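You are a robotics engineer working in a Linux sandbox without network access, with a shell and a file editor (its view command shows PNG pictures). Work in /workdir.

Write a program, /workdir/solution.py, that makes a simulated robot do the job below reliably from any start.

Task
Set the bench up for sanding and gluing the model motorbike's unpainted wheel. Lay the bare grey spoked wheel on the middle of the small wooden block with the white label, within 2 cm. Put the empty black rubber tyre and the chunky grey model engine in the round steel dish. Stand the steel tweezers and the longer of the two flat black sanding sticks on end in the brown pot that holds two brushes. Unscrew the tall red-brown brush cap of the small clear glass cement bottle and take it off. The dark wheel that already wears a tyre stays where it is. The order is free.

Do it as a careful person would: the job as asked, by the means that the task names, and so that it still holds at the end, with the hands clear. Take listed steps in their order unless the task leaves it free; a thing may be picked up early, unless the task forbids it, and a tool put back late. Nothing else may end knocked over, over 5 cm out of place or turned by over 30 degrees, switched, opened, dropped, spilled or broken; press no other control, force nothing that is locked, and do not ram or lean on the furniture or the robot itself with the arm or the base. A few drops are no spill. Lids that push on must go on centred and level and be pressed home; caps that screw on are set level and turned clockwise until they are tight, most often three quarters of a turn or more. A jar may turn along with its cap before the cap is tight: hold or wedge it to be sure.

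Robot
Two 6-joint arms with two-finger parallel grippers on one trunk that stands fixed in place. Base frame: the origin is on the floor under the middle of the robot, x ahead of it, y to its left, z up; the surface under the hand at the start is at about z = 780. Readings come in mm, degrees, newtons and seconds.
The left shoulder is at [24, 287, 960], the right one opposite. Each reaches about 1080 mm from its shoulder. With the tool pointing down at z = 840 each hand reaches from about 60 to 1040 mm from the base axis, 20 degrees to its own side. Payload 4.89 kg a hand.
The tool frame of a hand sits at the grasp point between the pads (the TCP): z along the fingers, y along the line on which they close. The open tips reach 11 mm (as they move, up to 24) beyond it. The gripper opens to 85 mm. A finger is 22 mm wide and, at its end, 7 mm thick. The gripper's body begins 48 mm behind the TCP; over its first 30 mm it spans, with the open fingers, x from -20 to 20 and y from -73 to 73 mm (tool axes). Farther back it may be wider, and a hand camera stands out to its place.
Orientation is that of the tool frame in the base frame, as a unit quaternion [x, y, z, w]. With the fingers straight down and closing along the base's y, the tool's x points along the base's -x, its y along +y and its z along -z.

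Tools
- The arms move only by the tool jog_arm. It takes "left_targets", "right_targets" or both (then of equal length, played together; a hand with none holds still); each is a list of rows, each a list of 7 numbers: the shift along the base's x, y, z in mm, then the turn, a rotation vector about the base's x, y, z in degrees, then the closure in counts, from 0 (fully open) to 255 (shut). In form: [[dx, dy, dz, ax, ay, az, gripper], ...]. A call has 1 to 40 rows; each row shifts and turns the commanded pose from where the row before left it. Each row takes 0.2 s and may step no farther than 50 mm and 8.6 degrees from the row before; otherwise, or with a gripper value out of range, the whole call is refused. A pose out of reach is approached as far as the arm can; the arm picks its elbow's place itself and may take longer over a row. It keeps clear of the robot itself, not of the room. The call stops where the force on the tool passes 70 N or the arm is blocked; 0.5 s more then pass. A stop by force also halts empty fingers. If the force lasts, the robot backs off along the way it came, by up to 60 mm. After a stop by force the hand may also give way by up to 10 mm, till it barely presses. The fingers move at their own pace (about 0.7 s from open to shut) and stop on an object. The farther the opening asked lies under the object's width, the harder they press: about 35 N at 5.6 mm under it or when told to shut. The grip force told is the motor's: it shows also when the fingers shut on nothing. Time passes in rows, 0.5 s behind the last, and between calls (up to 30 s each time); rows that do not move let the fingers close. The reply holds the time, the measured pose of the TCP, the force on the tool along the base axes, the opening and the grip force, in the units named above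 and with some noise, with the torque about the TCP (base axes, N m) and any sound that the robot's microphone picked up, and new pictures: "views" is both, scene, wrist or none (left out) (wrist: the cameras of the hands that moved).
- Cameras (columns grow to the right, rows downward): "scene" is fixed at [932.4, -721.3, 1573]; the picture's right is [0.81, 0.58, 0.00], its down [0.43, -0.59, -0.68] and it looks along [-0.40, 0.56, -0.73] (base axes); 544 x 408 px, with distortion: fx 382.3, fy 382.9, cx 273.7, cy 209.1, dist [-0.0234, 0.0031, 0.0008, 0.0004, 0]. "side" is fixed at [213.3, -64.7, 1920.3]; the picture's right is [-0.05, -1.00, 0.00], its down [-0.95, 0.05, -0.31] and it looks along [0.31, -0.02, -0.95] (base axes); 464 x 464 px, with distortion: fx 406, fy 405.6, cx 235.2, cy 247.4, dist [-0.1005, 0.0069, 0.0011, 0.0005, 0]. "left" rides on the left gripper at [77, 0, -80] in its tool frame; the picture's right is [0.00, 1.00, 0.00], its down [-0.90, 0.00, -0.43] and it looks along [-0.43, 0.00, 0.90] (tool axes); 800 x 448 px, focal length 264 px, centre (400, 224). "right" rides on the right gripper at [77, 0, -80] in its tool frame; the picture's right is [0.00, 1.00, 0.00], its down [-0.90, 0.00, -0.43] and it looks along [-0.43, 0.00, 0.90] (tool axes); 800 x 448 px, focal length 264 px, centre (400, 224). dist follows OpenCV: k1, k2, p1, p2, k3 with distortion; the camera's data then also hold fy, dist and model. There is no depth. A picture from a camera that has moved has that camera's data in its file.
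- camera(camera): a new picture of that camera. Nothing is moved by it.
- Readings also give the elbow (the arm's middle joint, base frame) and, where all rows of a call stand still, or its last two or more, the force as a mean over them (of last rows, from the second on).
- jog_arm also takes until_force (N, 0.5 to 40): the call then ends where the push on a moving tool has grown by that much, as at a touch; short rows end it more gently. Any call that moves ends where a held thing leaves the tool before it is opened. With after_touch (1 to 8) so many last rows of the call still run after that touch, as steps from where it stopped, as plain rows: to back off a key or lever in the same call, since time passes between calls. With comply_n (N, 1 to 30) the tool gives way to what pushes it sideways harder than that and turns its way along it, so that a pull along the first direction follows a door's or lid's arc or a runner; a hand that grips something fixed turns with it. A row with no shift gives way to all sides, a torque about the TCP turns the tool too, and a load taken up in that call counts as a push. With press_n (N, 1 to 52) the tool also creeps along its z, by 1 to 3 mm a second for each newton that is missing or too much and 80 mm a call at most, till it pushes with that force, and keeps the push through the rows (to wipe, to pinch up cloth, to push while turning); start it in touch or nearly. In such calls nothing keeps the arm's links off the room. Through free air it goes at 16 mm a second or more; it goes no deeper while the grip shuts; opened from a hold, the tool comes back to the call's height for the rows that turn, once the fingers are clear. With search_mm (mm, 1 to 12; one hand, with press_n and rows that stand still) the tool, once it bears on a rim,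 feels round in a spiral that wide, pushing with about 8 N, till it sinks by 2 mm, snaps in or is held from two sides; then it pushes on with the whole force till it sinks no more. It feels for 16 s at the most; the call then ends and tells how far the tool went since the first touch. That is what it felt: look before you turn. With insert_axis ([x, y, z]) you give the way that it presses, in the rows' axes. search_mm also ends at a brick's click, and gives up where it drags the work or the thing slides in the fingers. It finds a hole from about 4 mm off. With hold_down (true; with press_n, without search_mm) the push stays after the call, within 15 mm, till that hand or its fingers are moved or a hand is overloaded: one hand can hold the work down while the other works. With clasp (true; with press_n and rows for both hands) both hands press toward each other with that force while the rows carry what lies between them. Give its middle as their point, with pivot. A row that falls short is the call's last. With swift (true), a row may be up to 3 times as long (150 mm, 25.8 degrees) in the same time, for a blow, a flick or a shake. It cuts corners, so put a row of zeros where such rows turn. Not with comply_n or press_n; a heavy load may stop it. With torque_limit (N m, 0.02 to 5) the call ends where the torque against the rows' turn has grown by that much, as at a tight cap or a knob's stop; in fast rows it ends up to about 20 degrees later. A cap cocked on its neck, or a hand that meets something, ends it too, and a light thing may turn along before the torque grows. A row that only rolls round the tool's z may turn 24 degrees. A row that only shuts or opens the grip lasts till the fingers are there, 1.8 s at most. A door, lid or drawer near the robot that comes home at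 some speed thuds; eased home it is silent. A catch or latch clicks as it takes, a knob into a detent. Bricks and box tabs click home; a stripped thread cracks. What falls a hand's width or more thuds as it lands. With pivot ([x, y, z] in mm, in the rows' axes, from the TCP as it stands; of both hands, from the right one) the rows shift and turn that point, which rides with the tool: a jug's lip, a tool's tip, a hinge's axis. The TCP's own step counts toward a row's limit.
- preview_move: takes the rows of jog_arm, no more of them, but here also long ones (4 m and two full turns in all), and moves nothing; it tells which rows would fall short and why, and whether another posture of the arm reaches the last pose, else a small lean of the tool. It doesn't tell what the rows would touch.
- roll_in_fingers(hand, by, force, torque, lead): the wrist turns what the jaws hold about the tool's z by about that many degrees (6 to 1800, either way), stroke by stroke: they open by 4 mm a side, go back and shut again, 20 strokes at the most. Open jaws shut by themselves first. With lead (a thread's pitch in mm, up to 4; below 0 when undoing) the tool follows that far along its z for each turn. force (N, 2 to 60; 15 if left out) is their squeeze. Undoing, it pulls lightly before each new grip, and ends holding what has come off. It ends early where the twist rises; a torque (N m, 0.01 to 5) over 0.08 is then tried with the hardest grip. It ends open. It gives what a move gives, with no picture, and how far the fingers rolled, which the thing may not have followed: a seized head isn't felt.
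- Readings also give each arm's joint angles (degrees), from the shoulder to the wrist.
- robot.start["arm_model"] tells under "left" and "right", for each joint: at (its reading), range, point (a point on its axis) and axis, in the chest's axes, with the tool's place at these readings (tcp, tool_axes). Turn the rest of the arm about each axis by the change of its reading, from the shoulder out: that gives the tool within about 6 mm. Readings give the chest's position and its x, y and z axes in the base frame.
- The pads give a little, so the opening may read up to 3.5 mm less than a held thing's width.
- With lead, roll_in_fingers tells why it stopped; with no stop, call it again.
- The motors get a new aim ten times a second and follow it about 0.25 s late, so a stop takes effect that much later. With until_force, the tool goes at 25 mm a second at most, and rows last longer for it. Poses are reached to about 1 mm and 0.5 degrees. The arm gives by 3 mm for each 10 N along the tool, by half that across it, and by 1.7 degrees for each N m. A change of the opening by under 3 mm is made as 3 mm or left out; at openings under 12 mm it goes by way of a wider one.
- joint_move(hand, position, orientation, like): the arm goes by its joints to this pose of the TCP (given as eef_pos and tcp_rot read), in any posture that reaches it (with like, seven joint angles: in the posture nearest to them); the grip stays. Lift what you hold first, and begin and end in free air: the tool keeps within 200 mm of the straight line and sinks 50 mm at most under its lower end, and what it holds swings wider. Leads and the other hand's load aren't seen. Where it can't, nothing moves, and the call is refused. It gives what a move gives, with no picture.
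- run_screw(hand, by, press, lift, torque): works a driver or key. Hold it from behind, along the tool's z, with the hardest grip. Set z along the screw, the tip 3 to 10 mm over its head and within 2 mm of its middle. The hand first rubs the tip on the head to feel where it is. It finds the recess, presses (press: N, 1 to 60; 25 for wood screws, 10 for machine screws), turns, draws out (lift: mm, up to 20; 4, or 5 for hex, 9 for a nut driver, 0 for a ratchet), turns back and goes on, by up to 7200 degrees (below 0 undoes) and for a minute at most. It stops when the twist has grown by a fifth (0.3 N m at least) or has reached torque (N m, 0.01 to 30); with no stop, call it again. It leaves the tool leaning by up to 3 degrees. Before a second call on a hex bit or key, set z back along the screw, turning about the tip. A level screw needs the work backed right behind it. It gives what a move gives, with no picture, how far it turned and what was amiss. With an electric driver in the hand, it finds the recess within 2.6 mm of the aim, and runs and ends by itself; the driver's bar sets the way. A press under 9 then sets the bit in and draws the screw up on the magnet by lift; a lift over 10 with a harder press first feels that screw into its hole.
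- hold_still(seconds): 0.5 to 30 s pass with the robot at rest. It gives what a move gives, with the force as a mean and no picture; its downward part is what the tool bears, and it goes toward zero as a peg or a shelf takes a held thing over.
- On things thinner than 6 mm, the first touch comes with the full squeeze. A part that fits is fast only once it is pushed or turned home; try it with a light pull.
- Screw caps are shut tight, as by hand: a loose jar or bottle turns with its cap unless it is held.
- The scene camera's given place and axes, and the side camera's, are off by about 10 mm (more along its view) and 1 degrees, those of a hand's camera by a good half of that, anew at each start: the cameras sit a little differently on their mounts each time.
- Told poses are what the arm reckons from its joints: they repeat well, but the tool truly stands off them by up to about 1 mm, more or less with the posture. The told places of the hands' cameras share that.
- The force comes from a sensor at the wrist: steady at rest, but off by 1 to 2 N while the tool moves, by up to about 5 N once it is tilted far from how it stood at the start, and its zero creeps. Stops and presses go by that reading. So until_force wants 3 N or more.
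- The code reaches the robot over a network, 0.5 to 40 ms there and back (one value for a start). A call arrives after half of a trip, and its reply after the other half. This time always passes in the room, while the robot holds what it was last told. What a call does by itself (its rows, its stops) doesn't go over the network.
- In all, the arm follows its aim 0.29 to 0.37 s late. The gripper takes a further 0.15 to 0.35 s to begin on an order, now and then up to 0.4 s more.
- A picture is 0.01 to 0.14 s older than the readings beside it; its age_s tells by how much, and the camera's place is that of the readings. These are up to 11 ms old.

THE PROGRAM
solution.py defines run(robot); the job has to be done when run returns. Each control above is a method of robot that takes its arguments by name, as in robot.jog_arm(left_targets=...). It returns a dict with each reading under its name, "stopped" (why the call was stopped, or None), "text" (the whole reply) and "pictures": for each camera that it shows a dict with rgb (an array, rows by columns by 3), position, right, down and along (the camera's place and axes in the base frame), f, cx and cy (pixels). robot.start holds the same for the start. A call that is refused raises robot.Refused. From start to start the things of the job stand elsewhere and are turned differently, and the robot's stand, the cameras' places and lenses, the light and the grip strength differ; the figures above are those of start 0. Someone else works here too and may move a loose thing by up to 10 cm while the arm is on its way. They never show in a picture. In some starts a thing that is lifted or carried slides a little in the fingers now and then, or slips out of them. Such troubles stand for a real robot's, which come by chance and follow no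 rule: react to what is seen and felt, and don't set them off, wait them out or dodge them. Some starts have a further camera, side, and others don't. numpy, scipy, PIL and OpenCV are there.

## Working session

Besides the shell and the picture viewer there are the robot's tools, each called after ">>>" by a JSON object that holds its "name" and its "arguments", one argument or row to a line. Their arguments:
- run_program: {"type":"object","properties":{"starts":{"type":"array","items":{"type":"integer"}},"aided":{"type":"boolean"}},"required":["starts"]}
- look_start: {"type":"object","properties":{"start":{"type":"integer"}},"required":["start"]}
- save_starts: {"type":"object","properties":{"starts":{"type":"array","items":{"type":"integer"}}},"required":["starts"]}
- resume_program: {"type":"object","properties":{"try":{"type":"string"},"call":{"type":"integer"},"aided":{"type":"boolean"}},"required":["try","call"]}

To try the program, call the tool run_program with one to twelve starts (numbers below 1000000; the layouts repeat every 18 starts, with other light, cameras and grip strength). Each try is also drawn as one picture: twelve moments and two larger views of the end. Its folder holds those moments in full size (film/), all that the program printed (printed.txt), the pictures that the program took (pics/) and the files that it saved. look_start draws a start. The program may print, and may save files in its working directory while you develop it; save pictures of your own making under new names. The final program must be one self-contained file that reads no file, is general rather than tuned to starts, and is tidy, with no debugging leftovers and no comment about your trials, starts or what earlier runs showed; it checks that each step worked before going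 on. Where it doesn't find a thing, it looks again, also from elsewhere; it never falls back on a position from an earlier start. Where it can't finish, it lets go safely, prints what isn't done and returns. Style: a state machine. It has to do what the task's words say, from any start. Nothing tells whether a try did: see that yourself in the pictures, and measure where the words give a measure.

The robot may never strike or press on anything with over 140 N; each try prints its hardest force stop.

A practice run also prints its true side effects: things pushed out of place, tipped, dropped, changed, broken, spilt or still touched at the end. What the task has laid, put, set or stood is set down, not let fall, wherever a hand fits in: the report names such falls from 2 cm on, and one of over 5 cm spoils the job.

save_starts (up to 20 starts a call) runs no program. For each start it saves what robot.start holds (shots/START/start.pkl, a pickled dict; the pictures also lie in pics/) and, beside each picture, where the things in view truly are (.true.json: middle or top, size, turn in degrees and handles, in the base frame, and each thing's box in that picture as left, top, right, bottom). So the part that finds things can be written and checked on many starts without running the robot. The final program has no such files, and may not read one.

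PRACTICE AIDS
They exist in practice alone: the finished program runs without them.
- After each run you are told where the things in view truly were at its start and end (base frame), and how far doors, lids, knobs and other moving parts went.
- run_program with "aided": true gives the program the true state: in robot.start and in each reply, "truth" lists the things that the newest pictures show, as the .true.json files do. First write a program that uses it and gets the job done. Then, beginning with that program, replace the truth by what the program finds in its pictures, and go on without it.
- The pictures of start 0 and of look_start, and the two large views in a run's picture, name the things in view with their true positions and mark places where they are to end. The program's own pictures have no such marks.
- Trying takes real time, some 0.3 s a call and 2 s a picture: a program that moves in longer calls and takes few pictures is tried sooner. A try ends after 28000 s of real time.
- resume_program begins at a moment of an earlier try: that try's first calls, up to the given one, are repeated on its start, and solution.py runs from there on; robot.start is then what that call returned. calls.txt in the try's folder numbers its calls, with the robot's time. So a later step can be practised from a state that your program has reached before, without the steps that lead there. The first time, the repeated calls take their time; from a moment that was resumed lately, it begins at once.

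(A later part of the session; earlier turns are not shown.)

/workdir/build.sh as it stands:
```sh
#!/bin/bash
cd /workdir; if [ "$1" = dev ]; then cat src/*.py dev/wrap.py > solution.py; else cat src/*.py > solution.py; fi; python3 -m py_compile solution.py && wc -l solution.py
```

>>> {"name": "run_program", "arguments": {
  "starts": [127,128,129],
  "aided": true
}}

```text
start 127: the program ran to its end; ended at 706 s after 569 calls; force stops 0; side effects: stand plate tipped; stand plate was pushed out of place; tweezers leg is still touched; picture: runs/030_start127/film.png
truly, at the start (base frame, mm): grey spoked wheel middle [571.0, 105.0, 791.0], turned -141.0 degrees; wooden display base middle [426.0, 330.0, 789.0], turned 98.0 degrees; black rubber tyre middle [737.0, 172.0, 790.0]; dish top [259.0, 68.0, 794.0], turned -68.0 degrees; grey model engine middle [589.0, -30.0, 796.0], turned -48.0 degrees; steel tweezers middle [486.0, 8.0, 785.0], turned 52.0 degrees; brush pot middle [220.0, -187.0, 822.0], turned -155.0 degrees; broad sanding stick middle [752.0, -250.0, 785.0], turned -154.0 degrees; glass cement bottle middle [779.0, -138.0, 806.0], turned -94.0 degrees; lamp head middle [690.0, 468.0, 1173.0], turned to 0.0 degrees (shut -25.0, open 45.0); timer dial middle [525.0, -335.0, 828.0], turned to 0.0 degrees (shut 0.0, open 355.0); left mouse button middle [603.0, -200.0, 810.0], turned to -0.0 degrees (shut 0.0, open 2.0); right mouse button middle [606.0, -235.0, 810.0], turned to -0.0 degrees (shut 0.0, open 2.0); scroll wheel middle [612.0, -217.0, 802.0], turned to 0.0 degrees (shut 0.0, open 360.0); black computer mouse middle [580.0, -219.0, 801.0], turned -87.0 degrees; narrow sprue middle [648.0, 257.0, 787.0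], turned -90.0 degrees
truly, at the end (base frame, mm): grey spoked wheel middle [573.0, 110.0, 791.0], turned -134.0 degrees; wooden display base middle [426.0, 330.0, 789.0], turned 98.0 degrees; black rubber tyre middle [737.0, 172.0, 790.0]; dish top [259.0, 68.0, 794.0], turned -68.0 degrees; grey model engine middle [590.0, -30.0, 796.0], turned -47.0 degrees; steel tweezers middle [142.0, -101.0, 804.0], turned -35.0 degrees; brush pot middle [220.0, -187.0, 822.0], turned -155.0 degrees; broad sanding stick middle [214.0, -171.0, 855.0], turned 77.0 degrees; glass cement bottle middle [779.0, -138.0, 806.0], turned -94.0 degrees; wooden stirrer middle [507.0, 605.0, 781.0], turned -88.0 degrees; yellow paint brush middle [542.0, 590.0, 782.0], turned -96.0 degrees; pencil middle [550.0, -575.0, 784.0], turned -2.0 degrees; blue paint brush middle [581.0, 615.0, 783.0], turned -85.0 degrees; magnifying glass middle [600.0, -700.0, 789.0], turned -20.0 degrees; red paint brush middle [616.0, 605.0, 782.0], turned -92.0 degrees; lamp head middle [690.0, 468.0, 1173.0], turned to 0.0 degrees (shut -25.0, open 45.0)
truly, parts that move: lamp head turns from -25 (shut) to 45 (open) degrees: 0 at the start, 0 to 0 on the way, 0 at the end; timer dial turns from 0 (shut) to 355 (open) degrees: 0 at the start, 0 to 0 on the way, 0 at the end; left mouse button turns from 0 (shut) to 2 (open) degrees: -0 at the start, -0 to -0 on the way, -0 at the end; right mouse button turns from 0 (shut) to 2 (open) degrees: -0 at the start, -0 to -0 on the way, -0 at the end; scroll wheel turns from 0 (shut) to 360 (open) degrees: 0 at the start, 0 to 0 on the way, 0 at the end; tweezer leg turns from 0 (shut) to 6 (open) degrees: -0 at the start, -0 to 4.4 on the way, -0 at the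 end; nipper handle turns from 0 (shut) to 18 (open) degrees: -0 at the start, -0 to -0 on the way, -0 at the end; turntable switch turns from 0 (shut) to 24 (open) degrees: -0 at the start, -0 to -0 on the way, -0 at the end
      ! call 106: ['heard: thud']
carry: injected
      ! call 133: ['heard: thud']
carry: injected
      ! call 159: stopped in row 4 (right hand): the held thing left the tool; the commanded pose is now the measured one
new: the right hand was stopped: stopped in row 4 (right hand): the held thing left the tool; the commanded pose is now the measured one
      ! call 187: stopped in row 7 (left hand): the held thing left the tool; the commanded pose is now the measured one
carry: the left hand was stopped: stopped in row 7 (left hand): the held thing left the tool; the commanded pose is now the measured one
carry: injected
      ! call 257: stopped in row 7 (right hand): the held thing left the tool; the commanded pose is now the measured one
      ! call 257: ['heard: thud']
carry: the right hand was stopped: stopped in row 7 (right hand): the held thing left the tool; the commanded pose is now the measured one
start: no hand can take the tweezers to the brush pot
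start: no hand can take the tweezers to the brush pot
start: no hand can take the tweezers to the brush pot
start: no hand can take the tweezers to the brush pot
start: no hand can take the tweezers to the brush pot
start: no hand can take the tweezers to the brush pot
start: no hand can take the tweezers to the brush pot
start: no hand can take the tweezers to the brush pot
start: no hand can take the tweezers to the brush pot
new: a finger came down on something beside the sanding stick
carry: injected
carry: injected
set_down: the sanding stick did not come to rest in its place
carry: the brush pot is no longer where it was
set_down: the sanding stick did not come to rest in its place
Not done: the wheel is not at the wooden block; the engine is not at the steel dish; the tyre is not at the steel dish; the tweezers is not at the brush pot; the cap is not off the bottle
end calls 569 t 706 real 1533 rss 664

start 128: the program ran to its end; ended at 470 s after 351 calls; force stops 0; side effects: none; picture: runs/030_start128/film.png
truly, at the start (base frame, mm): grey spoked wheel middle [830.0, 176.0, 791.0], turned -75.0 degrees; wooden display base middle [490.0, 409.0, 789.0], turned 140.0 degrees; black rubber tyre middle [836.0, 322.0, 790.0]; dish top [362.0, 248.0, 794.0], turned 100.0 degrees; grey model engine middle [586.0, 164.0, 793.0], turned 94.0 degrees; steel tweezers middle [775.0, 103.0, 788.0], turned -176.0 degrees; brush pot middle [406.0, -198.0, 822.0], turned -4.0 degrees; broad sanding stick middle [852.0, -100.0, 785.0], turned -154.0 degrees; glass cement bottle middle [879.0, 12.0, 806.0], turned -94.0 degrees; green paint brush middle [423.0, -188.0, 848.0], turned 86.0 degrees; white paint brush middle [422.0, -210.0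, 848.0], turned 85.0 degrees; timer dial middle [625.0, -185.0, 828.0], turned to 0.0 degrees (shut 0.0, open 355.0); steel parts dish middle [362.0, 248.0, 801.0], turned 100.0 degrees; instruction sheet middle [707.0, 175.0, 783.0], its own corners [[552.0, 268.0, 780.0], [567.0, 61.0, 780.0], [861.0, 82.0, 783.0], [846.0, 289.0, 784.0]], 100% lying open; kitchen timer middle [625.0, -185.0, 797.0], turned -90.0 degrees; right mouse button middle [706.0, -85.0, 810.0], turned to -0.0 degrees (shut 0.0, open 2.0)
truly, at the end (base frame, mm): grey spoked wheel middle [830.0, 176.0, 791.0], turned -75.0 degrees; wooden display base middle [490.0, 409.0, 789.0], turned 140.0 degrees; black rubber tyre middle [836.0, 322.0, 790.0]; dish top [362.0, 248.0, 794.0], turned 100.0 degrees; grey model engine middle [586.0, 164.0, 793.0], turned 94.0 degrees; brush pot middle [406.0, -198.0, 822.0], turned -4.0 degrees; broad sanding stick middle [401.0, -227.0, 855.0], turned -97.0 degrees; glass cement bottle middle [879.0, 12.0, 806.0], turned -94.0 degrees
truly, parts that move: timer dial turns from 0 (shut) to 355 (open) degrees: 0 at the start, 0 to 0 on the way, 0 at the end; right mouse button turns from 0 (shut) to 2 (open) degrees: -0 at the start, -0 to -0 on the way, -0 at the end; tweezer leg turns from 0 (shut) to 6 (open) degrees: -0 at the start, -0 to 3.1 on the way, -0 at the end; lamp head turns from -25 (shut) to 45 (open) degrees: 0 at the start, 0 to 0 on the way, 0 at the end; left mouse button turns from 0 (shut) to 2 (open) degrees: -0 at the start, -0 to -0 on the way, -0 at the end; scroll wheel turns from 0 (shut) to 360 (open) degrees: 0 at the start, 0 to 0 on the way, 0 at the end; nipper handle turns from 0 (shut) to 18 (open) degrees: -0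 at the start, -0 to -0 on the way, -0 at the end; turntable switch turns from 0 (shut) to 24 (open) degrees: -0 at the start, -0 to -0 on the way, -0 at the end
      ! call 106: ['heard: thud']
carry: injected
      ! call 133: ['heard: thud']
carry: injected
      ! call 162: ['heard: thud']
carry: injected
carry: injected
carry: injected
      ! call 297: ['heard: thud']
carry: injected
Not done: the wheel is not at the wooden block; the engine is not at the steel dish; the tyre is not at the steel dish; the cap is not off the bottle
end calls 351 t 470 real 813 rss 543

start 129: the program ran to its end; ended at 524 s after 383 calls; force stops 0; side effects: none; picture: runs/030_start129/film.png
truly, at the start (base frame, mm): grey spoked wheel middle [780.0, 26.0, 791.0], turned -75.0 degrees; wooden display base middle [461.0, 285.0, 789.0], turned -155.0 degrees; black rubber tyre middle [787.0, 172.0, 790.0]; dish top [320.0, -42.0, 794.0], turned -100.0 degrees; grey model engine middle [797.0, 103.0, 796.0], turned -96.0 degrees; steel tweezers middle [686.0, 26.0, 788.0], turned -128.0 degrees; brush pot middle [490.0, -149.0, 822.0], turned 87.0 degrees; broad sanding stick middle [802.0, -250.0, 785.0], turned -154.0 degrees; glass cement bottle middle [829.0, -138.0, 806.0], turned -94.0 degrees; white paint brush middle [502.0, -133.0, 848.0], turned 177.0 degrees; green paint brush middle [480.0, -132.0, 848.0], turned 178.0 degrees; lamp head middle [740.0, 468.0, 1173.0], turned to 0.0 degrees (shut -25.0, open 45.0); timer dial middle [575.0, -335.0, 828.0], turned to 0.0 degrees (shut 0.0, open 355.0); narrow sprue middle [698.0, 257.0, 787.0], turned -90.0 degrees; left mouse button middle [653.0, -200.0, 810.0], turned to -0.0 degrees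 (shut 0.0, open 2.0); right mouse button middle [656.0, -235.0, 810.0], turned to -0.0 degrees (shut 0.0, open 2.0)
truly, at the end (base frame, mm): grey spoked wheel middle [780.0, 26.0, 791.0], turned -75.0 degrees; wooden display base middle [463.0, 286.0, 789.0], turned -156.0 degrees; black rubber tyre middle [787.0, 172.0, 790.0]; dish top [320.0, -42.0, 794.0], turned -100.0 degrees; grey model engine middle [797.0, 102.0, 796.0], turned -96.0 degrees; steel tweezers middle [461.0, -143.0, 840.0], turned -2.0 degrees; brush pot middle [490.0, -149.0, 822.0], turned 87.0 degrees; broad sanding stick middle [520.0, -152.0, 855.0], turned -8.0 degrees; glass cement bottle middle [829.0, -138.0, 806.0], turned -94.0 degrees; wooden stirrer middle [557.0, 605.0, 781.0], turned -88.0 degrees; yellow paint brush middle [592.0, 590.0, 782.0], turned -96.0 degrees; pencil middle [600.0, -575.0, 784.0], turned -2.0 degrees; blue paint brush middle [631.0, 615.0, 783.0], turned -85.0 degrees; magnifying glass middle [650.0, -700.0, 789.0], turned -20.0 degrees; red paint brush middle [666.0, 605.0, 782.0], turned -92.0 degrees
truly, parts that move: lamp head turns from -25 (shut) to 45 (open) degrees: 0 at the start, 0 to 0 on the way, 0 at the end; timer dial turns from 0 (shut) to 355 (open) degrees: 0 at the start, 0 to 0 on the way, 0 at the end; left mouse button turns from 0 (shut) to 2 (open) degrees: -0 at the start, -0 to -0 on the way, -0 at the end; right mouse button turns from 0 (shut) to 2 (open) degrees: -0 at the start, -0 to -0 on the way, -0 at the end; tweezer leg turns from 0 (shut) to 6 (open) degrees: -0 at the start, -0 to 4.1 on the way, -0 at the end; scroll wheel turns from 0 (shut) to 360 (open) degrees: 0 at the start, 0 to 0 on the way, 0 at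 the end; nipper handle turns from 0 (shut) to 18 (open) degrees: -0 at the start, -0 to -0 on the way, -0 at the end; turntable switch turns from 0 (shut) to 24 (open) degrees: -0 at the start, -0 to -0 on the way, -0 at the end
      ! call 106: ['heard: thud']
carry: injected
      ! call 135: ['heard: thud, thud']
carry: injected
carry: injected
carry: injected
new: the fingers did not shut on the tweezers
      ! call 286: stopped in row 7 (right hand): the held thing left the tool; the commanded pose is now the measured one
carry: the right hand was stopped: stopped in row 7 (right hand): the held thing left the tool; the commanded pose is now the measured one
carry: injected
Not done: the wheel is not at the wooden block; the engine is not at the steel dish; the tyre is not at the steel dish; the cap is not off the bottle
end calls 383 t 524 real 910 rss 537
```

```bash
cd /workdir; sed -n '/start:tweezers/,$p' runs/030_start127/log.txt | grep -v "approach\|located brush\|start:\|recover:" | cut -c1-200 | head -150
```

```text
      look brush pot at [ 220.5 -188.7]: [205. 470.]0.19 [ 207. -470.]0.15 [ 898. -280.]0.15 [ 221. -188.]0.56c
      look tweezers at [487.3   3.8]: [352. 316.]0.48 [639. 240.]0.44 [ 712. -192.]0.42 [488.   1.]0.62c
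      located tweezers [488.1   1.  779.5] 53 s 0.62 err [ 0.6 -5.7] turn 1
      grasp left [ 461.7  -33.6  807.8 -127.4  -30. ]
[99 t149 r267] take:tweezers
      feel 11.5 at [ 463.5  -35.2  807.3 -127.5  -30. ]
      squeeze 3.1 37.3
      ~103 steel tweezers [487.   7. 785.] -> [487.   7. 800.] yaw 53.0->53.0
      ~105 steel tweezers [487.   7. 800.] -> [ 431. -220.  890.] yaw 53.0->96.0
      ~106 steel tweezers [ 431. -220.  890.] -> [ 462. -222.  784.] yaw 96.0->93.0
      ! call 106: ['heard: thud']
      SCATTER at [ 439.9 -265.7  917.9  -83.4  -25.6]
carry: injected
[108 t161 r302] find_fallen:tweezers
      look tweezers at [ 435.1 -224.7]: [ 565. -225.]0.50 [435. -95.]0.50 [ 305. -225.]0.50 [ 435. -355.]0.50 [ 458. -221.]0.60c [ 457. -221.]0.60c [ 453. -217.]0.44c [ 453. -219.]0.43c
      located tweezers [ 458.2 -220.7  778. ] 95 s 0.60 err [-5.8  1.2] turn 2
      located tweezers [ 458.2 -220.7  778. ] 95 s 0.60 err [-5.8  1.2] turn 2
      grasp left [ 461.9 -262.   806.3  -84.9  -20. ]
[126 t176 r329] take:tweezers
      feel 12.4 at [ 463.  -261.6  807.   -84.9  -19.9]
      squeeze 3.7 37.2
      ~130 steel tweezers [ 460. -222.  785.] -> [ 460. -222.  800.] yaw 97.0->97.0
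      ~132 steel tweezers [ 460. -222.  800.] -> [423.   2. 886.] yaw 97.0->66.0
      ~133 steel tweezers [423.   2. 886.] -> [432.  -6. 781.] yaw 66.0->54.0
      ! call 133: ['heard: thud']
      SCATTER at [ 408.9  -25.3  920.4 -116.9   -4.1]
carry: injected
[135 t188 r347] find_fallen:tweezers
      look tweezers at [423.4   3.3]: [553.   3.]0.50 [423. 133.]0.50 [293.   3.]0.50 [ 423. -127.]0.50 [430.  -5.]0.62cF [432.  -6.]0.38c
      located tweezers [430.2  -5.5 779.9] 53 s 0.62 err [-3.4  1.7] turn -1
      located tweezers [430.2  -5.5 779.9] 53 s 0.62 err [-3.4  1.7] turn -1
      grasp right [456.4  29.4 808.2  53.2 -30. ]
[155 t212 r379] take:tweezers
      feel 9.6 at [456.4  30.2 806.1  53.7 -30.1]
      squeeze 7.1 37.8
      ! call 159: stopped in row 4 (right hand): the held thing left the tool; the commanded pose is now the measured one
new: the right hand was stopped: stopped in row 4 (right hand): the held thing left the tool; the commanded pose is now the measured one
[161 t221 r405] find_fallen:tweezers
      look tweezers at [429.5  -5.7]: [560.  -6.]0.50 [430. 124.]0.50 [300.  -6.]0.50 [ 430. -136.]0.50 [432.  -5.]0.63cF
      located tweezers [431.9  -4.7 779.6] 54 s 0.63 err [-0.7 -0.6] turn -0
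      located tweezers [431.9  -4.7 779.6] 54 s 0.63 err [-0.7 -0.6] turn -0
      grasp left [459.5  32.7 807.   53.5 -40. ]
[181 t243 r445] take:tweezers
      feel 10.5 at [458.7  33.3 805.8  53.2 -40.1]
      squeeze 6.8 37.9
      ~185 steel tweezers [431.  -2. 781.] -> [431.  -2. 796.] yaw 53.0->53.0
      ~187 grey spoked wheel [571. 105. 791.] -> [573. 110. 791.] yaw -141.0->-134.0
      ~187 steel tweezers [431.  -2. 796.] -> [530.  40. 783.] yaw 53.0->62.0
      ! call 187: stopped in row 7 (left hand): the held thing left the tool; the commanded pose is now the measured one
carry: the left hand was stopped: stopped in row 7 (left hand): the held thing left the tool; the commanded pose is now the measured one
[189 t253 r478] find_fallen:tweezers
      look tweezers at [602.8  63.6]: [733.  64.]0.50 [603. 194.]0.50 [473.  64.]0.50 [603. -66.]0.50 [529.  42.]0.78F [530.  43.]0.64F
      look tweezers at [529.4  42.2]: [733.  64.]0.50 [603. 194.]0.50 [603. -66.]0.50 [528.  41.]0.74cF [528.  42.]0.58cF [530.  41.]0.44c
      located tweezers [528.1  40.7 782. ] 61 s 0.74 err [-3.6  1.7] turn -1
      located tweezers [528.1  40.7 782. ] 61 s 0.74 err [-3.6  1.7] turn -1
      grasp right [549.   79.  810.3  61.4 -30. ]
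[221 t288 r533] take:tweezers
      feel 11.1 at [548.6  78.3 809.7  61.3 -30.2]
      squeeze 7.1 37.2
      ~225 steel tweezers [528.  41. 783.] -> [528.  41. 798.] yaw 62.0->62.0
      ~227 steel tweezers [528.  41. 798.] -> [383.  30. 816.] yaw 62.0->77.0
      ~228 steel tweezers [383.  30. 816.] -> [385.  38. 780.] yaw 77.0->76.0
      SCATTER at [392.3  67.7 850.5  76.6 -20.3]
carry: injected
[230 t299 r562] find_fallen:tweezers
      look tweezers at [383.5  30.5]: [513.  30.]0.50 [383. 160.]0.50 [253.  30.]0.50 [ 383. -100.]0.50 [387.  36.]0.68cF [516. -80.]0.39F [516. -80.]0.39F
      located tweezers [386.8  36.1 779.3] 76 s 0.68 err [-0.2 -1.4] turn 0
      located tweezers [386.8  36.1 779.3] 76 s 0.68 err [-0.2 -1.4] turn 0
      grasp right [397.1  78.4 807.6  76.3 -30. ]
[248 t316 r591] take:tweezers
      feel 10.2 at [397.5  78.5 806.1  76.2 -29.8]
      squeeze 7.1 38.0
      ~252 steel tweezers [386.  38. 781.] -> [386.  38. 795.] yaw 76.0->76.0
[252 t322 r600] carry:tweezers
      seat [ 222.3 -176.   887.4  136.2   51.8] off [-8.  20.5  9. ] m 3.1
      ~254 steel tweezers [386.  38. 795.] -> [ 190. -160.  917.] yaw 76.0->136.0
      ~257 steel tweezers [ 190. -160.  917.] -> [ 143. -101.  804.] yaw 136.0->-34.0
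      ! call 257: stopped in row 7 (right hand): the held thing left the tool; the commanded pose is now the measured one
      ! call 257: ['heard: thud']
carry: the right hand was stopped: stopped in row 7 (right hand): the held thing left the tool; the commanded pose is now the measured one
[259 t331 r617] find_fallen:tweezers
      look tweezers at [ 206.4 -161.2]: [ 336. -161.]0.50 [206. -31.]0.50 [  76. -161.]0.50 [ 206. -291.]0.50 [ 142. -100.]0.72F [140. -96.]0.46F
      look tweezers at [142.5 -99.8]: [ 336. -161.]0.50 [206. -31.]0.50 [  76. -161.]0.50 [ 206. -291.]0.50 [ 144. -102.]0.85cF
      located tweezers [ 143.6 -101.7  796. ] -34 s 0.85 err [2.7 1. ] turn 1
      located tweezers [ 143.6 -101.7  796. ] -34 s 0.85 err [2.7 1. ] turn 1
      look tweezers at [ 143.6 -101.7]: [ 274. -102.]0.50 [144.  28.]0.50 [  14. -102.]0.50 [ 144. -232.]0.50 [ 336. -161.]0.49 [ 206. -291.]0.49 [ 144. -101.]0.76cF [ 168. -177.]0.44 [ 172. -206.]0.4
      located tweezers [ 143.9 -100.8  794.6] -34 s 0.76 err [3.  1.8] turn 1
      look tweezers at [ 143.9 -100.8]: [ 274. -101.]0.50 [144.  29.]0.50 [  14. -101.]0.50 [ 144. -231.]0.50 [ 336. -161.]0.49 [ 206. -291.]0.49 [ 144. -101.]0.79cF [ 168. -178.]0.47 [ 172. -207.]0.4
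      located tweezers [ 143.7 -101.2  795.5] -34 s 0.79 err [2.9 1.5] turn 1
      look tweezers at [ 143.7 -101.2]: [ 274. -101.]0.50 [144.  29.]0.50 [  14. -101.]0.50 [ 144. -231.]0.50 [ 336. -161.]0.49 [ 206. -291.]0.49 [ 171. -239.]0.39 [ 144. -101.]0.76cF [ 169. -176.]0.4
      located tweezers [ 144.3 -100.9  794.6] -34 s 0.76 err [3.4 1.8] turn 1
      look tweezers at [ 144.3 -100.9]: [ 274. -101.]0.50 [144.  29.]0.50 [  14. -101.]0.50 [ 144. -231.]0.50 [ 336. -161.]0.49 [ 206. -291.]0.49 [ 171. -239.]0.39 [ 143. -101.]0.81cF [ 169. -176.]0.4
      located tweezers [ 143.5 -101.4  796. ] -34 s 0.81 err [2.6 1.2] turn 1
      look tweezers at [ 143.5 -101.4]: [ 273. -101.]0.50 [143.  29.]0.50 [  13. -101.]0.50 [ 143. -231.]0.50 [ 336. -161.]0.49 [ 206. -291.]0.49 [ 171. -239.]0.39 [ 144. -102.]0.80cF [ 168. -176.]0.4
      located tweezers [ 143.7 -101.5  796. ] -34 s 0.80 err [2.9 1.1] turn 1
      look tweezers at [ 143.7 -101.5]: [ 274. -102.]0.50 [144.  28.]0.50 [  14. -102.]0.50 [ 144. -232.]0.50 [ 336. -161.]0.49 [ 206. -291.]0.49 [ 171. -239.]0.40 [ 144. -101.]0.76cF [ 168. -177.]0.4
      located tweezers [ 143.9 -100.6  794.6] -34 s 0.76 err [3. 2.] turn 1
      look tweezers at [ 143.9 -100.6]: [ 274. -101.]0.50 [144.  29.]0.50 [  14. -101.]0.50 [ 144. -231.]0.50 [ 336. -161.]0.49 [ 206. -291.]0.49 [ 171. -239.]0.41 [ 171. -239.]0.40 [ 143. -100.]0.73c
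      located tweezers [143.3 -99.8 793.7] -34 s 0.73 err [2.4 2.8] turn 1
      look tweezers at [143.3 -99.8]: [ 273. -100.]0.50 [143.  30.]0.50 [  13. -100.]0.50 [ 143. -230.]0.50 [ 336. -161.]0.49 [ 206. -291.]0.49 [ 171. -239.]0.41 [ 171. -239.]0.40 [ 171. -238.]0.39 [ 
      located tweezers [ 143.2 -100.   794.3] -34 s 0.75 err [2.3 2.7] turn 1
[379 t442 r878] give_up:tweezers
      look sanding stick at [ 752.4 -251.8]: [970. -19.]0.27 [540. 269.]0.27 [ 753. -252.]0.58c
      located sanding stick [ 753.1 -252.   782.6] -154 s 0.58 err [ 1.1 -2. ] turn -0
      grasp right [ 799.5 -229.6  810.1   25.7  -30. ]
[401 t468 r926] take:sanding stick
      feel 13.8 at [ 798.4 -229.7  812.    25.5  -30. ]
new: a finger came down on something beside the sanding stick
      look sanding stick at [ 753.1 -252. ]: [ 883. -252.]0.37 [ 753. -122.]0.37 [ 623. -252.]0.37 [ 753. -382.]0.37 [970. -19.]0.27 [540. 269.]0.27 [ 753. -252.]0.56c [ 753. -253.]0.44c
      located sanding stick [ 752.7 -251.9  782.6] -154 s 0.56 err [ 0.7 -1.9] turn -0
      grasp right [ 703.2 -275.8  809.2 -154.3  -40. ]
[422 t490 r975] take:sanding stick
      feel 10.1 at [ 704.4 -275.6  807.6 -153.8  -40. ]
      squeeze 21.7 16.7
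      ~428 broad sanding stick [ 752. -250.  785.] -> [ 752. -250.  800.] yaw -153.0->-153.0
      ~430 broad sanding stick [ 752. -250.  800.] -> [575. 230. 847.] yaw -153.0->-119.0
      ~431 broad sanding stick [575. 230. 847.] -> [560. 238. 788.] yaw -119.0->-134.0
      SCATTER at [ 550.5  183.3  876.2 -120.2  -34.9]
carry: injected
[433 t507 r1006] find_fallen:sanding stick
      look sanding stick at [576.9 228.6]: [707. 229.]0.37 [577. 359.]0.37 [447. 229.]0.37 [577.  99.]0.37 [564. 239.]0.55c [560. 235.]0.53c [434. 264.]0.30
      located sanding stick [564.  239.1 783.5] -134 s 0.55 err [4.  1.1] turn -0
      located sanding stick [564.  239.1 783.5] -134 s 0.55 err [4.  1.1] turn -0
      grasp left [ 528.2  202.1  811.  -134.   -30. ]
[453 t535 r1056] take:sanding stick
      feel 10.4 at [ 526.4  200.6  809.3 -133.9  -30.1]
      squeeze 21.7 18.5
      ~459 broad sanding stick [560. 238. 788.] -> [560. 238. 803.] yaw -132.0->-132.0
      ~461 broad sanding stick [560. 238. 803.] -> [701.  -3. 840.] yaw -132.0->-177.0
      ~462 broad sanding stick [701.  -3. 840.] -> [687.  10. 791.] yaw -177.0->-172.0
      ~462 grey engine plate [738. -13. 785.] -> [734.   3. 798.] yaw -90.0->-11.0
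      SCATTER at [ 663.7   -4.5  877.3 -178.7  -11.7]
carry: injected
[464 t551 r1089] find_fallen:sanding stick
      look sanding stick at [704.   -3.6]: [834.  -4.]0.37 [704. 126.]0.37 [574.  -4.]0.37 [ 704. -134.]0.37 [686.   9.]0.59c [687.  10.]0.57c [652.   6.]0.27c
      located sanding stick [686.5   8.9 783.5] -172 s 0.59 err [-0.5 -1.1] turn 0
      located sanding stick [686.5   8.9 783.5] -172 s 0.59 err [-0.5 -1.1] turn 0
      grasp left [ 638.7    2.   811.  -171.8  -20. ]
[482 t572 r1135] take:sanding stick
      feel 10.9 at [ 639.     0.2  809.9 -171.6  -20. ]
      ~487 broad sanding stick [687.  10. 791.] -> [689.  11. 794.] yaw -172.0->-168.0
      ~487 grey engine plate [734.   4. 798.] -> [732.  23. 809.] yaw -7.0->74.0
      ~490 grey engine plate [732.  23. 809.] -> [733.  18. 809.] yaw 74.0->70.0
      squeeze 4.0 34.0
      ~491 broad sanding stick [689.   9. 794.] -> [689.   9. 808.] yaw -172.0->-172.0
      ~491 grey engine plate [733.  18. 809.] -> [733.  18. 824.] yaw 70.0->70.0
[491 t585 r1190] carry:sanding stick
      seat [ 224.6 -163.2  906.6 -158.8   63.4] off [-8.  20.5  9. ] m 8.1
      ~493 broad sanding stick [689.   9. 808.] -> [ 212. -168.  968.] yaw -172.0->-160.0
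      ~493 grey engine plate [733.  18. 824.] -> [ 228. -158.  924.] yaw 70.0->101.0
```

```bash
cd /workdir && for r in 128 129; do echo == $r; sed -n '/start:tweezers/,$p' runs/030_start$r/log.txt | grep "~.*tweez\|located tw\|grasp\|squeeze\|^[a-z]\|in_place\|!" | cut -c1-150; done
```

```text
== 128
      located tweezers [774.1 104.6 782.6] -176 s 0.79 err [-0.7 -0.4] turn 0
      grasp left [815.4 107.7 810.9   4.3 -20. ]
      squeeze 3.5 39.0
      ~103 steel tweezers [775. 104. 788.] -> [775. 104. 803.] yaw -178.0->-178.0
      ~105 steel tweezers [775. 104. 802.] -> [718. 104. 858.] yaw -178.0->-151.0
      ~106 steel tweezers [718. 104. 858.] -> [732. 110. 788.] yaw -151.0->-147.0
      ! call 106: ['heard: thud']
carry: injected
      located tweezers [730.1 112.6 779. ] -147 s 0.71 err [-0.8  0.9] turn 0
      located tweezers [730.1 112.6 779. ] -147 s 0.71 err [-0.8  0.9] turn 0
      grasp left [766.7 136.4 807.3  33.  -30. ]
      squeeze 3.5 38.3
      ~130 steel tweezers [732. 111. 788.] -> [732. 111. 804.] yaw -148.0->-148.0
      ~132 steel tweezers [732. 111. 804.] -> [523. -58. 856.] yaw -148.0->-101.0
      ~133 steel tweezers [523. -58. 856.] -> [510. -41. 784.] yaw -101.0->-101.0
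      ! call 133: ['heard: thud']
carry: injected
      located tweezers [512.  -43.4 778. ] -99 s 0.58 err [ 4.  -2.8] turn 2
      located tweezers [512.  -43.4 778. ] -99 s 0.58 err [ 4.  -2.8] turn 2
      grasp right [519.2  -0.4 806.3  80.5 -30. ]
      squeeze 3.5 38.3
      ~159 steel tweezers [510. -41. 784.] -> [510. -41. 799.] yaw -98.0->-98.0
      ~161 steel tweezers [510. -41. 799.] -> [795. -86. 888.] yaw -98.0->-79.0
      ~162 steel tweezers [795. -86. 888.] -> [806. -62. 797.] yaw -79.0->-71.0
      ! call 162: ['heard: thud']
carry: injected
      located tweezers [806.5 -63.6 789.5] -71 s 0.77 err [ 2.4 -0.9] turn -0
      located tweezers [806.5 -63.6 789.5] -71 s 0.77 err [ 2.4 -0.9] turn -0
      grasp right [ 820.6 -104.8  817.8  -71.1  -30. ]
      squeeze 7.7 38.3
      ~186 steel tweezers [807. -62. 797.] -> [807. -62. 813.] yaw -71.0->-71.0
      ~188 steel tweezers [807. -62. 813.] -> [ 591. -167.  858.] yaw -71.0->-114.0
      ~189 steel tweezers [ 591. -167.  858.] -> [ 582. -185.  787.] yaw -114.0->-114.0
carry: injected
      located tweezers [ 582.7 -186.2  780.5] -114 s 0.64 err [ 2.6 -2. ] turn 0
      located tweezers [ 582.7 -186.2  780.5] -114 s 0.64 err [ 2.6 -2. ] turn 0
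      grasp left [ 565.  -226.   808.8 -114.   -30. ]
      squeeze 6.8 38.2
      ~215 steel tweezers [ 583. -185.  787.] -> [ 582. -185.  802.] yaw -113.0->-113.0
      ~217 steel tweezers [ 582. -185.  802.] -> [ 405. -232.  919.] yaw -113.0->-91.0
      ~220 steel tweezers [ 405. -232.  919.] -> [ 407. -167.  930.] yaw -91.0->84.0
      ~221 steel tweezers [ 407. -167.  930.] -> [ 407. -167.  843.] yaw 84.0->85.0
      ~222 steel tweezers [ 407. -167.  843.] -> [ 408. -166.  840.] yaw 85.0->86.0
      in_place tweezers True [ 46. -15.  -2.]0.30
      grasp left [ 807.1 -123.7  808.9 -154.1  -30. ]
      squeeze 21.6 17.2
carry: injected
      grasp right [615.4  48.3 808.9  57.3 -30. ]
      squeeze 21.6 17.1
      ! call 297: ['heard: thud']
carry: injected
      grasp right [ 558.  -123.8  806.5  169.6  -30. ]
      squeeze 21.6 17.8
      in_place sanding stick True [-135.   17.    5.]0.14
end calls 351 t 470 real 813 rss 543
== 129
      located tweezers [683.4  27.2 784.1] -128 s 0.70 err [-1.  -0.1] turn -0
      grasp left [710.4  61.4 812.4  51.8 -30. ]
      squeeze 3.5 37.5
      ~103 steel tweezers [686.  26. 788.] -> [686.  27. 803.] yaw -129.0->-129.0
      ~105 steel tweezers [686.  27. 803.] -> [ 322. -234.  903.] yaw -129.0->-177.0
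      ~106 steel tweezers [ 322. -234.  903.] -> [ 334. -213.  784.] yaw -177.0->-171.0
      ! call 106: ['heard: thud']
carry: injected
      located tweezers [ 333.8 -216.3  781.1] -172 s 0.72 err [ 0.2 -5.3] turn -1
      located tweezers [ 333.8 -216.3  781.1] -172 s 0.72 err [ 0.2 -5.3] turn -1
      grasp right [ 374.8 -210.4  809.4    8.2  -20. ]
      squeeze 3.5 37.4
      ~132 steel tweezers [ 335. -215.  785.] -> [ 334. -215.  799.] yaw -170.0->-170.0
      ~134 steel tweezers [ 335. -215.  799.] -> [341. 105. 887.] yaw -170.0->-141.0
      ~135 steel tweezers [341. 105. 887.] -> [327. 145. 787.] yaw -141.0->-117.0
      ! call 135: ['heard: thud, thud']
carry: injected
      located tweezers [328.3 144.5 780.8] -117 s 0.80 err [ 3.1 -1.4] turn -0
      located tweezers [328.3 144.5 780.8] -117 s 0.80 err [ 3.1 -1.4] turn -0
      grasp left [ 308.3  105.7  809.1 -117.3  -30. ]
      squeeze 6.7 37.9
      ~161 steel tweezers [328. 145. 787.] -> [328. 145. 802.] yaw -117.0->-117.0
      ~163 steel tweezers [328. 145. 802.] -> [ 410. -176.  817.] yaw -117.0->-83.0
      ~164 steel tweezers [ 410. -176.  817.] -> [ 412. -190.  787.] yaw -83.0->-83.0
carry: injected
      located tweezers [ 410.6 -190.3  780.5] -83 s 0.67 err [ 0.6 -0. ] turn -0
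      located tweezers [ 410.6 -190.3  780.5] -83 s 0.67 err [ 0.6 -0. ] turn -0
      grasp left [ 415.7 -233.6  808.8  -83.2  -30. ]
      squeeze 6.7 37.9
      ~188 steel tweezers [ 411. -190.  787.] -> [ 411. -190.  802.] yaw -84.0->-84.0
      ~190 steel tweezers [ 411. -190.  802.] -> [570.  63. 874.] yaw -84.0->-91.0
      ~191 steel tweezers [570.  63. 874.] -> [571.  56. 788.] yaw -91.0->-89.0
carry: injected
      located tweezers [568.5  54.9 779.9] -92 s 0.62 err [ 1.5 -1.1] turn -1
      located tweezers [568.5  54.9 779.9] -92 s 0.62 err [ 1.5 -1.1] turn -1
      grasp left [567.3  11.3 808.2 -91.6 -30. ]
      squeeze 0.6 30.1
new: the fingers did not shut on the tweezers
      ~215 steel tweezers [567.  57. 786.] -> [563.  54. 785.] yaw -88.0->-71.0
      located tweezers [566.2  53.5 778. ] -72 s 0.79 err [5.1 0.2] turn -1
      grasp right [552.4  94.9 806.3 108.5 -30. ]
      squeeze 3.5 37.4
      ~240 steel tweezers [564.  54. 785.] -> [564.  54. 800.] yaw -69.0->-69.0
      ~242 steel tweezers [564.  54. 800.] -> [ 529. -151.  919.] yaw -69.0->178.0
      ~245 steel tweezers [ 529. -151.  919.] -> [ 464. -144.  932.] yaw 178.0->-17.0
      ~246 steel tweezers [ 464. -144.  932.] -> [ 464. -144.  845.] yaw -17.0->-16.0
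      ~247 steel tweezers [ 464. -144.  845.] -> [ 461. -143.  840.] yaw -16.0->-3.0
      in_place tweezers True [18. 82. -0.]0.26
      grasp right [ 756.7 -272.2  810.4 -154.1  -30. ]
      squeeze 21.8 17.5
      ! call 286: stopped in row 7 (right hand): the held thing left the tool; the commanded pose is now the measured one
carry: the right hand was stopped: stopped in row 7 (right hand): the held thing left the tool; the commanded pose is now the measured one
      grasp right [ 757.9 -282.5  810.1 -147.5  -30. ]
      squeeze 21.8 17.4
carry: injected
      grasp left [384.6 264.3 805.  -75.7 -40. ]
      squeeze 21.8 18.8
      in_place sanding stick True [ 11. 125.  -1.]0.33
end calls 383 t 524 real 910 rss 537
```

```bash
cd /workdir && sed -i "s/^ONLY = .*/ONLY = []/; s/^SCATTER = .*/SCATTER = {}/" dev/wrap.py && ./build.sh dev && nproc && free -g | head -2
```

```text
1983 solution.py
2
               total        used        free      shared  buff/cache   available
Mem:               3           0           3           0           0           3
```

>>> {"name": "run_program", "arguments": {
  "starts": [130,131,132]
}}

```text
start 130: the program ran to its end; ended at 653 s after 467 calls; force stops 0; side effects: none; picture: runs/031_start130/film.png
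truly, at the start (base frame, mm): grey spoked wheel middle [657.0, 36.0, 791.0], turned 126.0 degrees; wooden display base middle [292.0, 312.0, 789.0], turned -166.0 degrees; black rubber tyre middle [787.0, 272.0, 790.0]; dish top [329.0, 46.0, 794.0], turned 32.0 degrees; grey model engine middle [768.0, 176.0, 796.0], turned 175.0 degrees; steel tweezers middle [616.0, 168.0, 788.0], turned 178.0 degrees; brush pot middle [310.0, -110.0, 822.0], turned -82.0 degrees; broad sanding stick middle [802.0, -150.0, 785.0], turned -154.0 degrees; glass cement bottle middle [829.0, -38.0, 806.0], turned -94.0 degrees; tweezer leg middle [624.0, 174.0, 788.0], turned to -0.0 degrees (shut 0.0, open 6.0); narrow sprue middle [698.0, 357.0, 787.0], turned -90.0 degrees; instruction sheet middle [657.0, 125.0, 783.0], its own corners [[502.0, 218.0, 780.0], [517.0, 11.0, 780.0], [811.0, 32.0, 783.0], [796.0, 239.0, 784.0]], 100% lying open; timer dial middle [575.0, -235.0, 828.0], turned to 0.0 degrees (shut 0.0, open 355.0); lamp head middle [740.0, 568.0, 1173.0], turned to 0.0 degrees (shut -25.0, open 45.0); kitchen timer middle [575.0, -235.0, 797.0], turned -90.0 degrees; green paint brush middle [323.0, -125.0, 848.0], turned 8.0 degrees
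truly, at the end (base frame, mm): grey spoked wheel middle [293.0, 312.0, 803.0], turned 136.0 degrees; wooden display base middle [292.0, 312.0, 789.0], turned -166.0 degrees; black rubber tyre middle [318.0, 38.0, 813.0]; dish top [329.0, 46.0, 794.0], turned 32.0 degrees; grey model engine middle [342.0, 58.0, 807.0], turned 133.0 degrees; steel tweezers middle [281.0, -113.0, 840.0], turned 52.0 degrees; brush pot middle [310.0, -110.0, 822.0], turned -82.0 degrees; broad sanding stick middle [337.0, -105.0, 853.0], turned 21.0 degrees; glass cement bottle middle [830.0, -38.0, 806.0], turned -94.0 degrees; wooden stirrer middle [557.0, 705.0, 781.0], turned -88.0 degrees; yellow paint brush middle [592.0, 690.0, 782.0], turned -96.0 degrees; blue paint brush middle [631.0, 715.0, 783.0], turned -85.0 degrees; red paint brush middle [666.0, 705.0, 782.0], turned -92.0 degrees; pencil middle [600.0, -475.0, 784.0], turned -2.0 degrees; lamp head middle [740.0, 568.0, 1173.0], turned to 0.0 degrees (shut -25.0, open 45.0); magnifying glass middle [650.0, -600.0, 789.0], turned -20.0 degrees
truly, parts that move: tweezer leg turns from 0 (shut) to 6 (open) degrees: -0 at the start, -0 to 3.5 on the way, -0 at the end; timer dial turns from 0 (shut) to 355 (open) degrees: 0 at the start, 0 to 0 on the way, 0 at the end; lamp head turns from -25 (shut) to 45 (open) degrees: 0 at the start, 0 to 0 on the way, 0 at the end; left mouse button turns from 0 (shut) to 2 (open) degrees: -0 at the start, -0 to -0 on the way, -0 at the end; right mouse button turns from 0 (shut) to 2 (open) degrees: -0 at the start, -0 to -0 on the way, -0 at the end; scroll wheel turns from 0 (shut) to 360 (open) degrees: 0 at the start, 0 to 0 on the way, 0 at the end; nipper handle turns from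 0 (shut) to 18 (open) degrees: -0 at the start, -0 to -0 on the way, -0 at the end; turntable switch turns from 0 (shut) to 24 (open) degrees: -0 at the start, -0 to -0 on the way, -0 at the end
approach: the tweezers is no longer where it was
The job is done.
end calls 467 t 653 real 1446 rss 599

start 131: the program ran to its end; ended at 846 s after 597 calls; force stops 0; side effects: none; picture: runs/031_start131/film.png
truly, at the start (base frame, mm): grey spoked wheel middle [780.0, 76.0, 791.0], turned -75.0 degrees; wooden display base middle [471.0, 448.0, 789.0], turned 155.0 degrees; black rubber tyre middle [787.0, 222.0, 790.0]; dish top [351.0, 37.0, 794.0], turned -102.0 degrees; grey model engine middle [671.0, 135.0, 796.0], turned -133.0 degrees; steel tweezers middle [726.0, -13.0, 788.0], turned -155.0 degrees; brush pot middle [408.0, -106.0, 822.0], turned -104.0 degrees; broad sanding stick middle [802.0, -200.0, 785.0], turned -154.0 degrees; glass cement bottle middle [829.0, -88.0, 806.0], turned -94.0 degrees; lamp head middle [740.0, 518.0, 1173.0], turned to 0.0 degrees (shut -25.0, open 45.0); timer dial middle [575.0, -285.0, 828.0], turned to 0.0 degrees (shut 0.0, open 355.0); kitchen timer middle [575.0, -285.0, 797.0], turned -90.0 degrees; right mouse button middle [656.0, -185.0, 810.0], turned to -0.0 degrees (shut 0.0, open 2.0); left mouse button middle [653.0, -150.0, 810.0], turned to -0.0 degrees (shut 0.0, open 2.0); black computer mouse middle [630.0, -169.0, 801.0], turned -87.0 degrees; scroll wheel middle [662.0, -168.0, 802.0], turned to 0.0 degrees (shut 0.0, open 360.0)
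truly, at the end (base frame, mm): grey spoked wheel middle [470.0, 446.0, 803.0], turned -45.0 degrees; wooden display base middle [471.0, 448.0, 789.0], turned 155.0 degrees; black rubber tyre middle [348.0, 43.0, 814.0]; dish top [351.0, 37.0, 794.0], turned -102.0 degrees; grey model engine middle [363.0, 24.0, 807.0], turned -129.0 degrees; steel tweezers middle [429.0, -122.0, 840.0], turned 141.0 degrees; brush pot middle [408.0, -106.0, 822.0], turned -104.0 degrees; broad sanding stick middle [379.0, -100.0, 855.0], turned 162.0 degrees; glass cement bottle middle [829.0, -89.0, 806.0], turned -94.0 degrees; wooden stirrer middle [557.0, 655.0, 781.0], turned -88.0 degrees; yellow paint brush middle [592.0, 640.0, 782.0], turned -96.0 degrees; blue paint brush middle [631.0, 665.0, 783.0], turned -85.0 degrees; pencil middle [600.0, -525.0, 784.0], turned -2.0 degrees; red paint brush middle [666.0, 655.0, 782.0], turned -92.0 degrees; magnifying glass middle [650.0, -650.0, 789.0], turned -20.0 degrees
truly, parts that move: lamp head turns from -25 (shut) to 45 (open) degrees: 0 at the start, 0 to 0 on the way, 0 at the end; timer dial turns from 0 (shut) to 355 (open) degrees: 0 at the start, 0 to 0 on the way, 0 at the end; right mouse button turns from 0 (shut) to 2 (open) degrees: -0 at the start, -0 to -0 on the way, -0 at the end; left mouse button turns from 0 (shut) to 2 (open) degrees: -0 at the start, -0 to -0 on the way, -0 at the end; scroll wheel turns from 0 (shut) to 360 (open) degrees: 0 at the start, 0 to 0 on the way, 0 at the end; lamp arm turns from -35 (shut) to 60 (open) degrees: 0 at the start, 0 to 0 on the way, 0 at the end; tweezer leg turns from 0 (shut) to 6 (open) degrees: -0 at the start, -0 to 3.2 on the way, -0 at the end; nipper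 handle turns from 0 (shut) to 18 (open) degrees: -0 at the start, -0 to -0 on the way, -0 at the end
start: the tweezers is not to be seen
approach: the sanding stick is no longer where it was
The job is done.
end calls 597 t 846 real 1773 rss 804

start 132: the program ran to its end; ended at 643 s after 471 calls; force stops 0; side effects: none; picture: runs/031_start132/film.png
truly, at the start (base frame, mm): grey spoked wheel middle [762.0, 69.0, 791.0], turned -122.0 degrees; wooden display base middle [419.0, 297.0, 789.0], turned 142.0 degrees; black rubber tyre middle [787.0, 172.0, 790.0]; dish top [358.0, -28.0, 794.0], turned 114.0 degrees; grey model engine middle [558.0, 21.0, 793.0], turned 141.0 degrees; steel tweezers middle [664.0, -43.0, 788.0], turned -150.0 degrees; brush pot middle [426.0, -382.0, 822.0], turned 155.0 degrees; broad sanding stick middle [802.0, -250.0, 785.0], turned -154.0 degrees; glass cement bottle middle [829.0, -138.0, 806.0], turned -94.0 degrees; timer dial middle [575.0, -335.0, 828.0], turned to 0.0 degrees (shut 0.0, open 355.0); right mouse button middle [656.0, -235.0, 810.0], turned to -0.0 degrees (shut 0.0, open 2.0); left mouse button middle [653.0, -200.0, 810.0], turned to -0.0 degrees (shut 0.0, open 2.0); kitchen timer middle [575.0, -335.0, 797.0], turned -90.0 degrees; scroll wheel middle [662.0, -218.0, 802.0], turned to 0.0 degrees (shut 0.0, open 360.0); black computer mouse middle [630.0, -219.0, 801.0], turned -87.0 degrees; white paint brush middle [416.0, -365.0, 848.0], turned -115.0 degrees
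truly, at the end (base frame, mm): grey spoked wheel middle [418.0, 296.0, 803.0], turned -112.0 degrees; wooden display base middle [419.0, 297.0, 789.0], turned 142.0 degrees; black rubber tyre middle [347.0, -35.0, 814.0]; dish top [358.0, -28.0, 794.0], turned 114.0 degrees; grey model engine middle [368.0, -18.0, 807.0], turned 133.0 degrees; steel tweezers middle [435.0, -355.0, 840.0], turned -97.0 degrees; brush pot middle [426.0, -382.0, 822.0], turned 155.0 degrees; broad sanding stick middle [411.0, -408.0, 855.0], turned -119.0 degrees; glass cement bottle middle [830.0, -138.0, 806.0], turned -94.0 degrees; green paint brush middle [407.0, -385.0, 848.0], turned -111.0 degrees; pencil middle [600.0, -575.0, 784.0], turned -2.0 degrees; white paint brush middle [416.0, -366.0, 848.0], turned -120.0 degrees; tweezer leg middle [441.0, -355.0, 848.0], turned to -0.0 degrees (shut 0.0, open 6.0); magnifying glass middle [650.0, -700.0, 789.0], turned -20.0 degrees
truly, parts that move: timer dial turns from 0 (shut) to 355 (open) degrees: 0 at the start, 0 to 0 on the way, 0 at the end; right mouse button turns from 0 (shut) to 2 (open) degrees: -0 at the start, -0 to -0 on the way, -0 at the end; left mouse button turns from 0 (shut) to 2 (open) degrees: -0 at the start, -0 to -0 on the way, -0 at the end; scroll wheel turns from 0 (shut) to 360 (open) degrees: 0 at the start, 0 to 0 on the way, 0 at the end; lamp head turns from -25 (shut) to 45 (open) degrees: 0 at the start, 0 to 0 on the way, 0 at the end; tweezer leg turns from 0 (shut) to 6 (open) degrees: -0 at the start, -0 to 0.9 on the way, -0 at the end; nipper handle turns from 0 (shut) to 18 (open) degrees: -0 at the start, -0 to -0 on the way, -0 at the end; turntable switch turns from 0 (shut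) to 24 (open) degrees: -0 at the start, -0 to -0 on the way, -0 at the end
The job is done.
end calls 471 t 643 real 1465 rss 597
```

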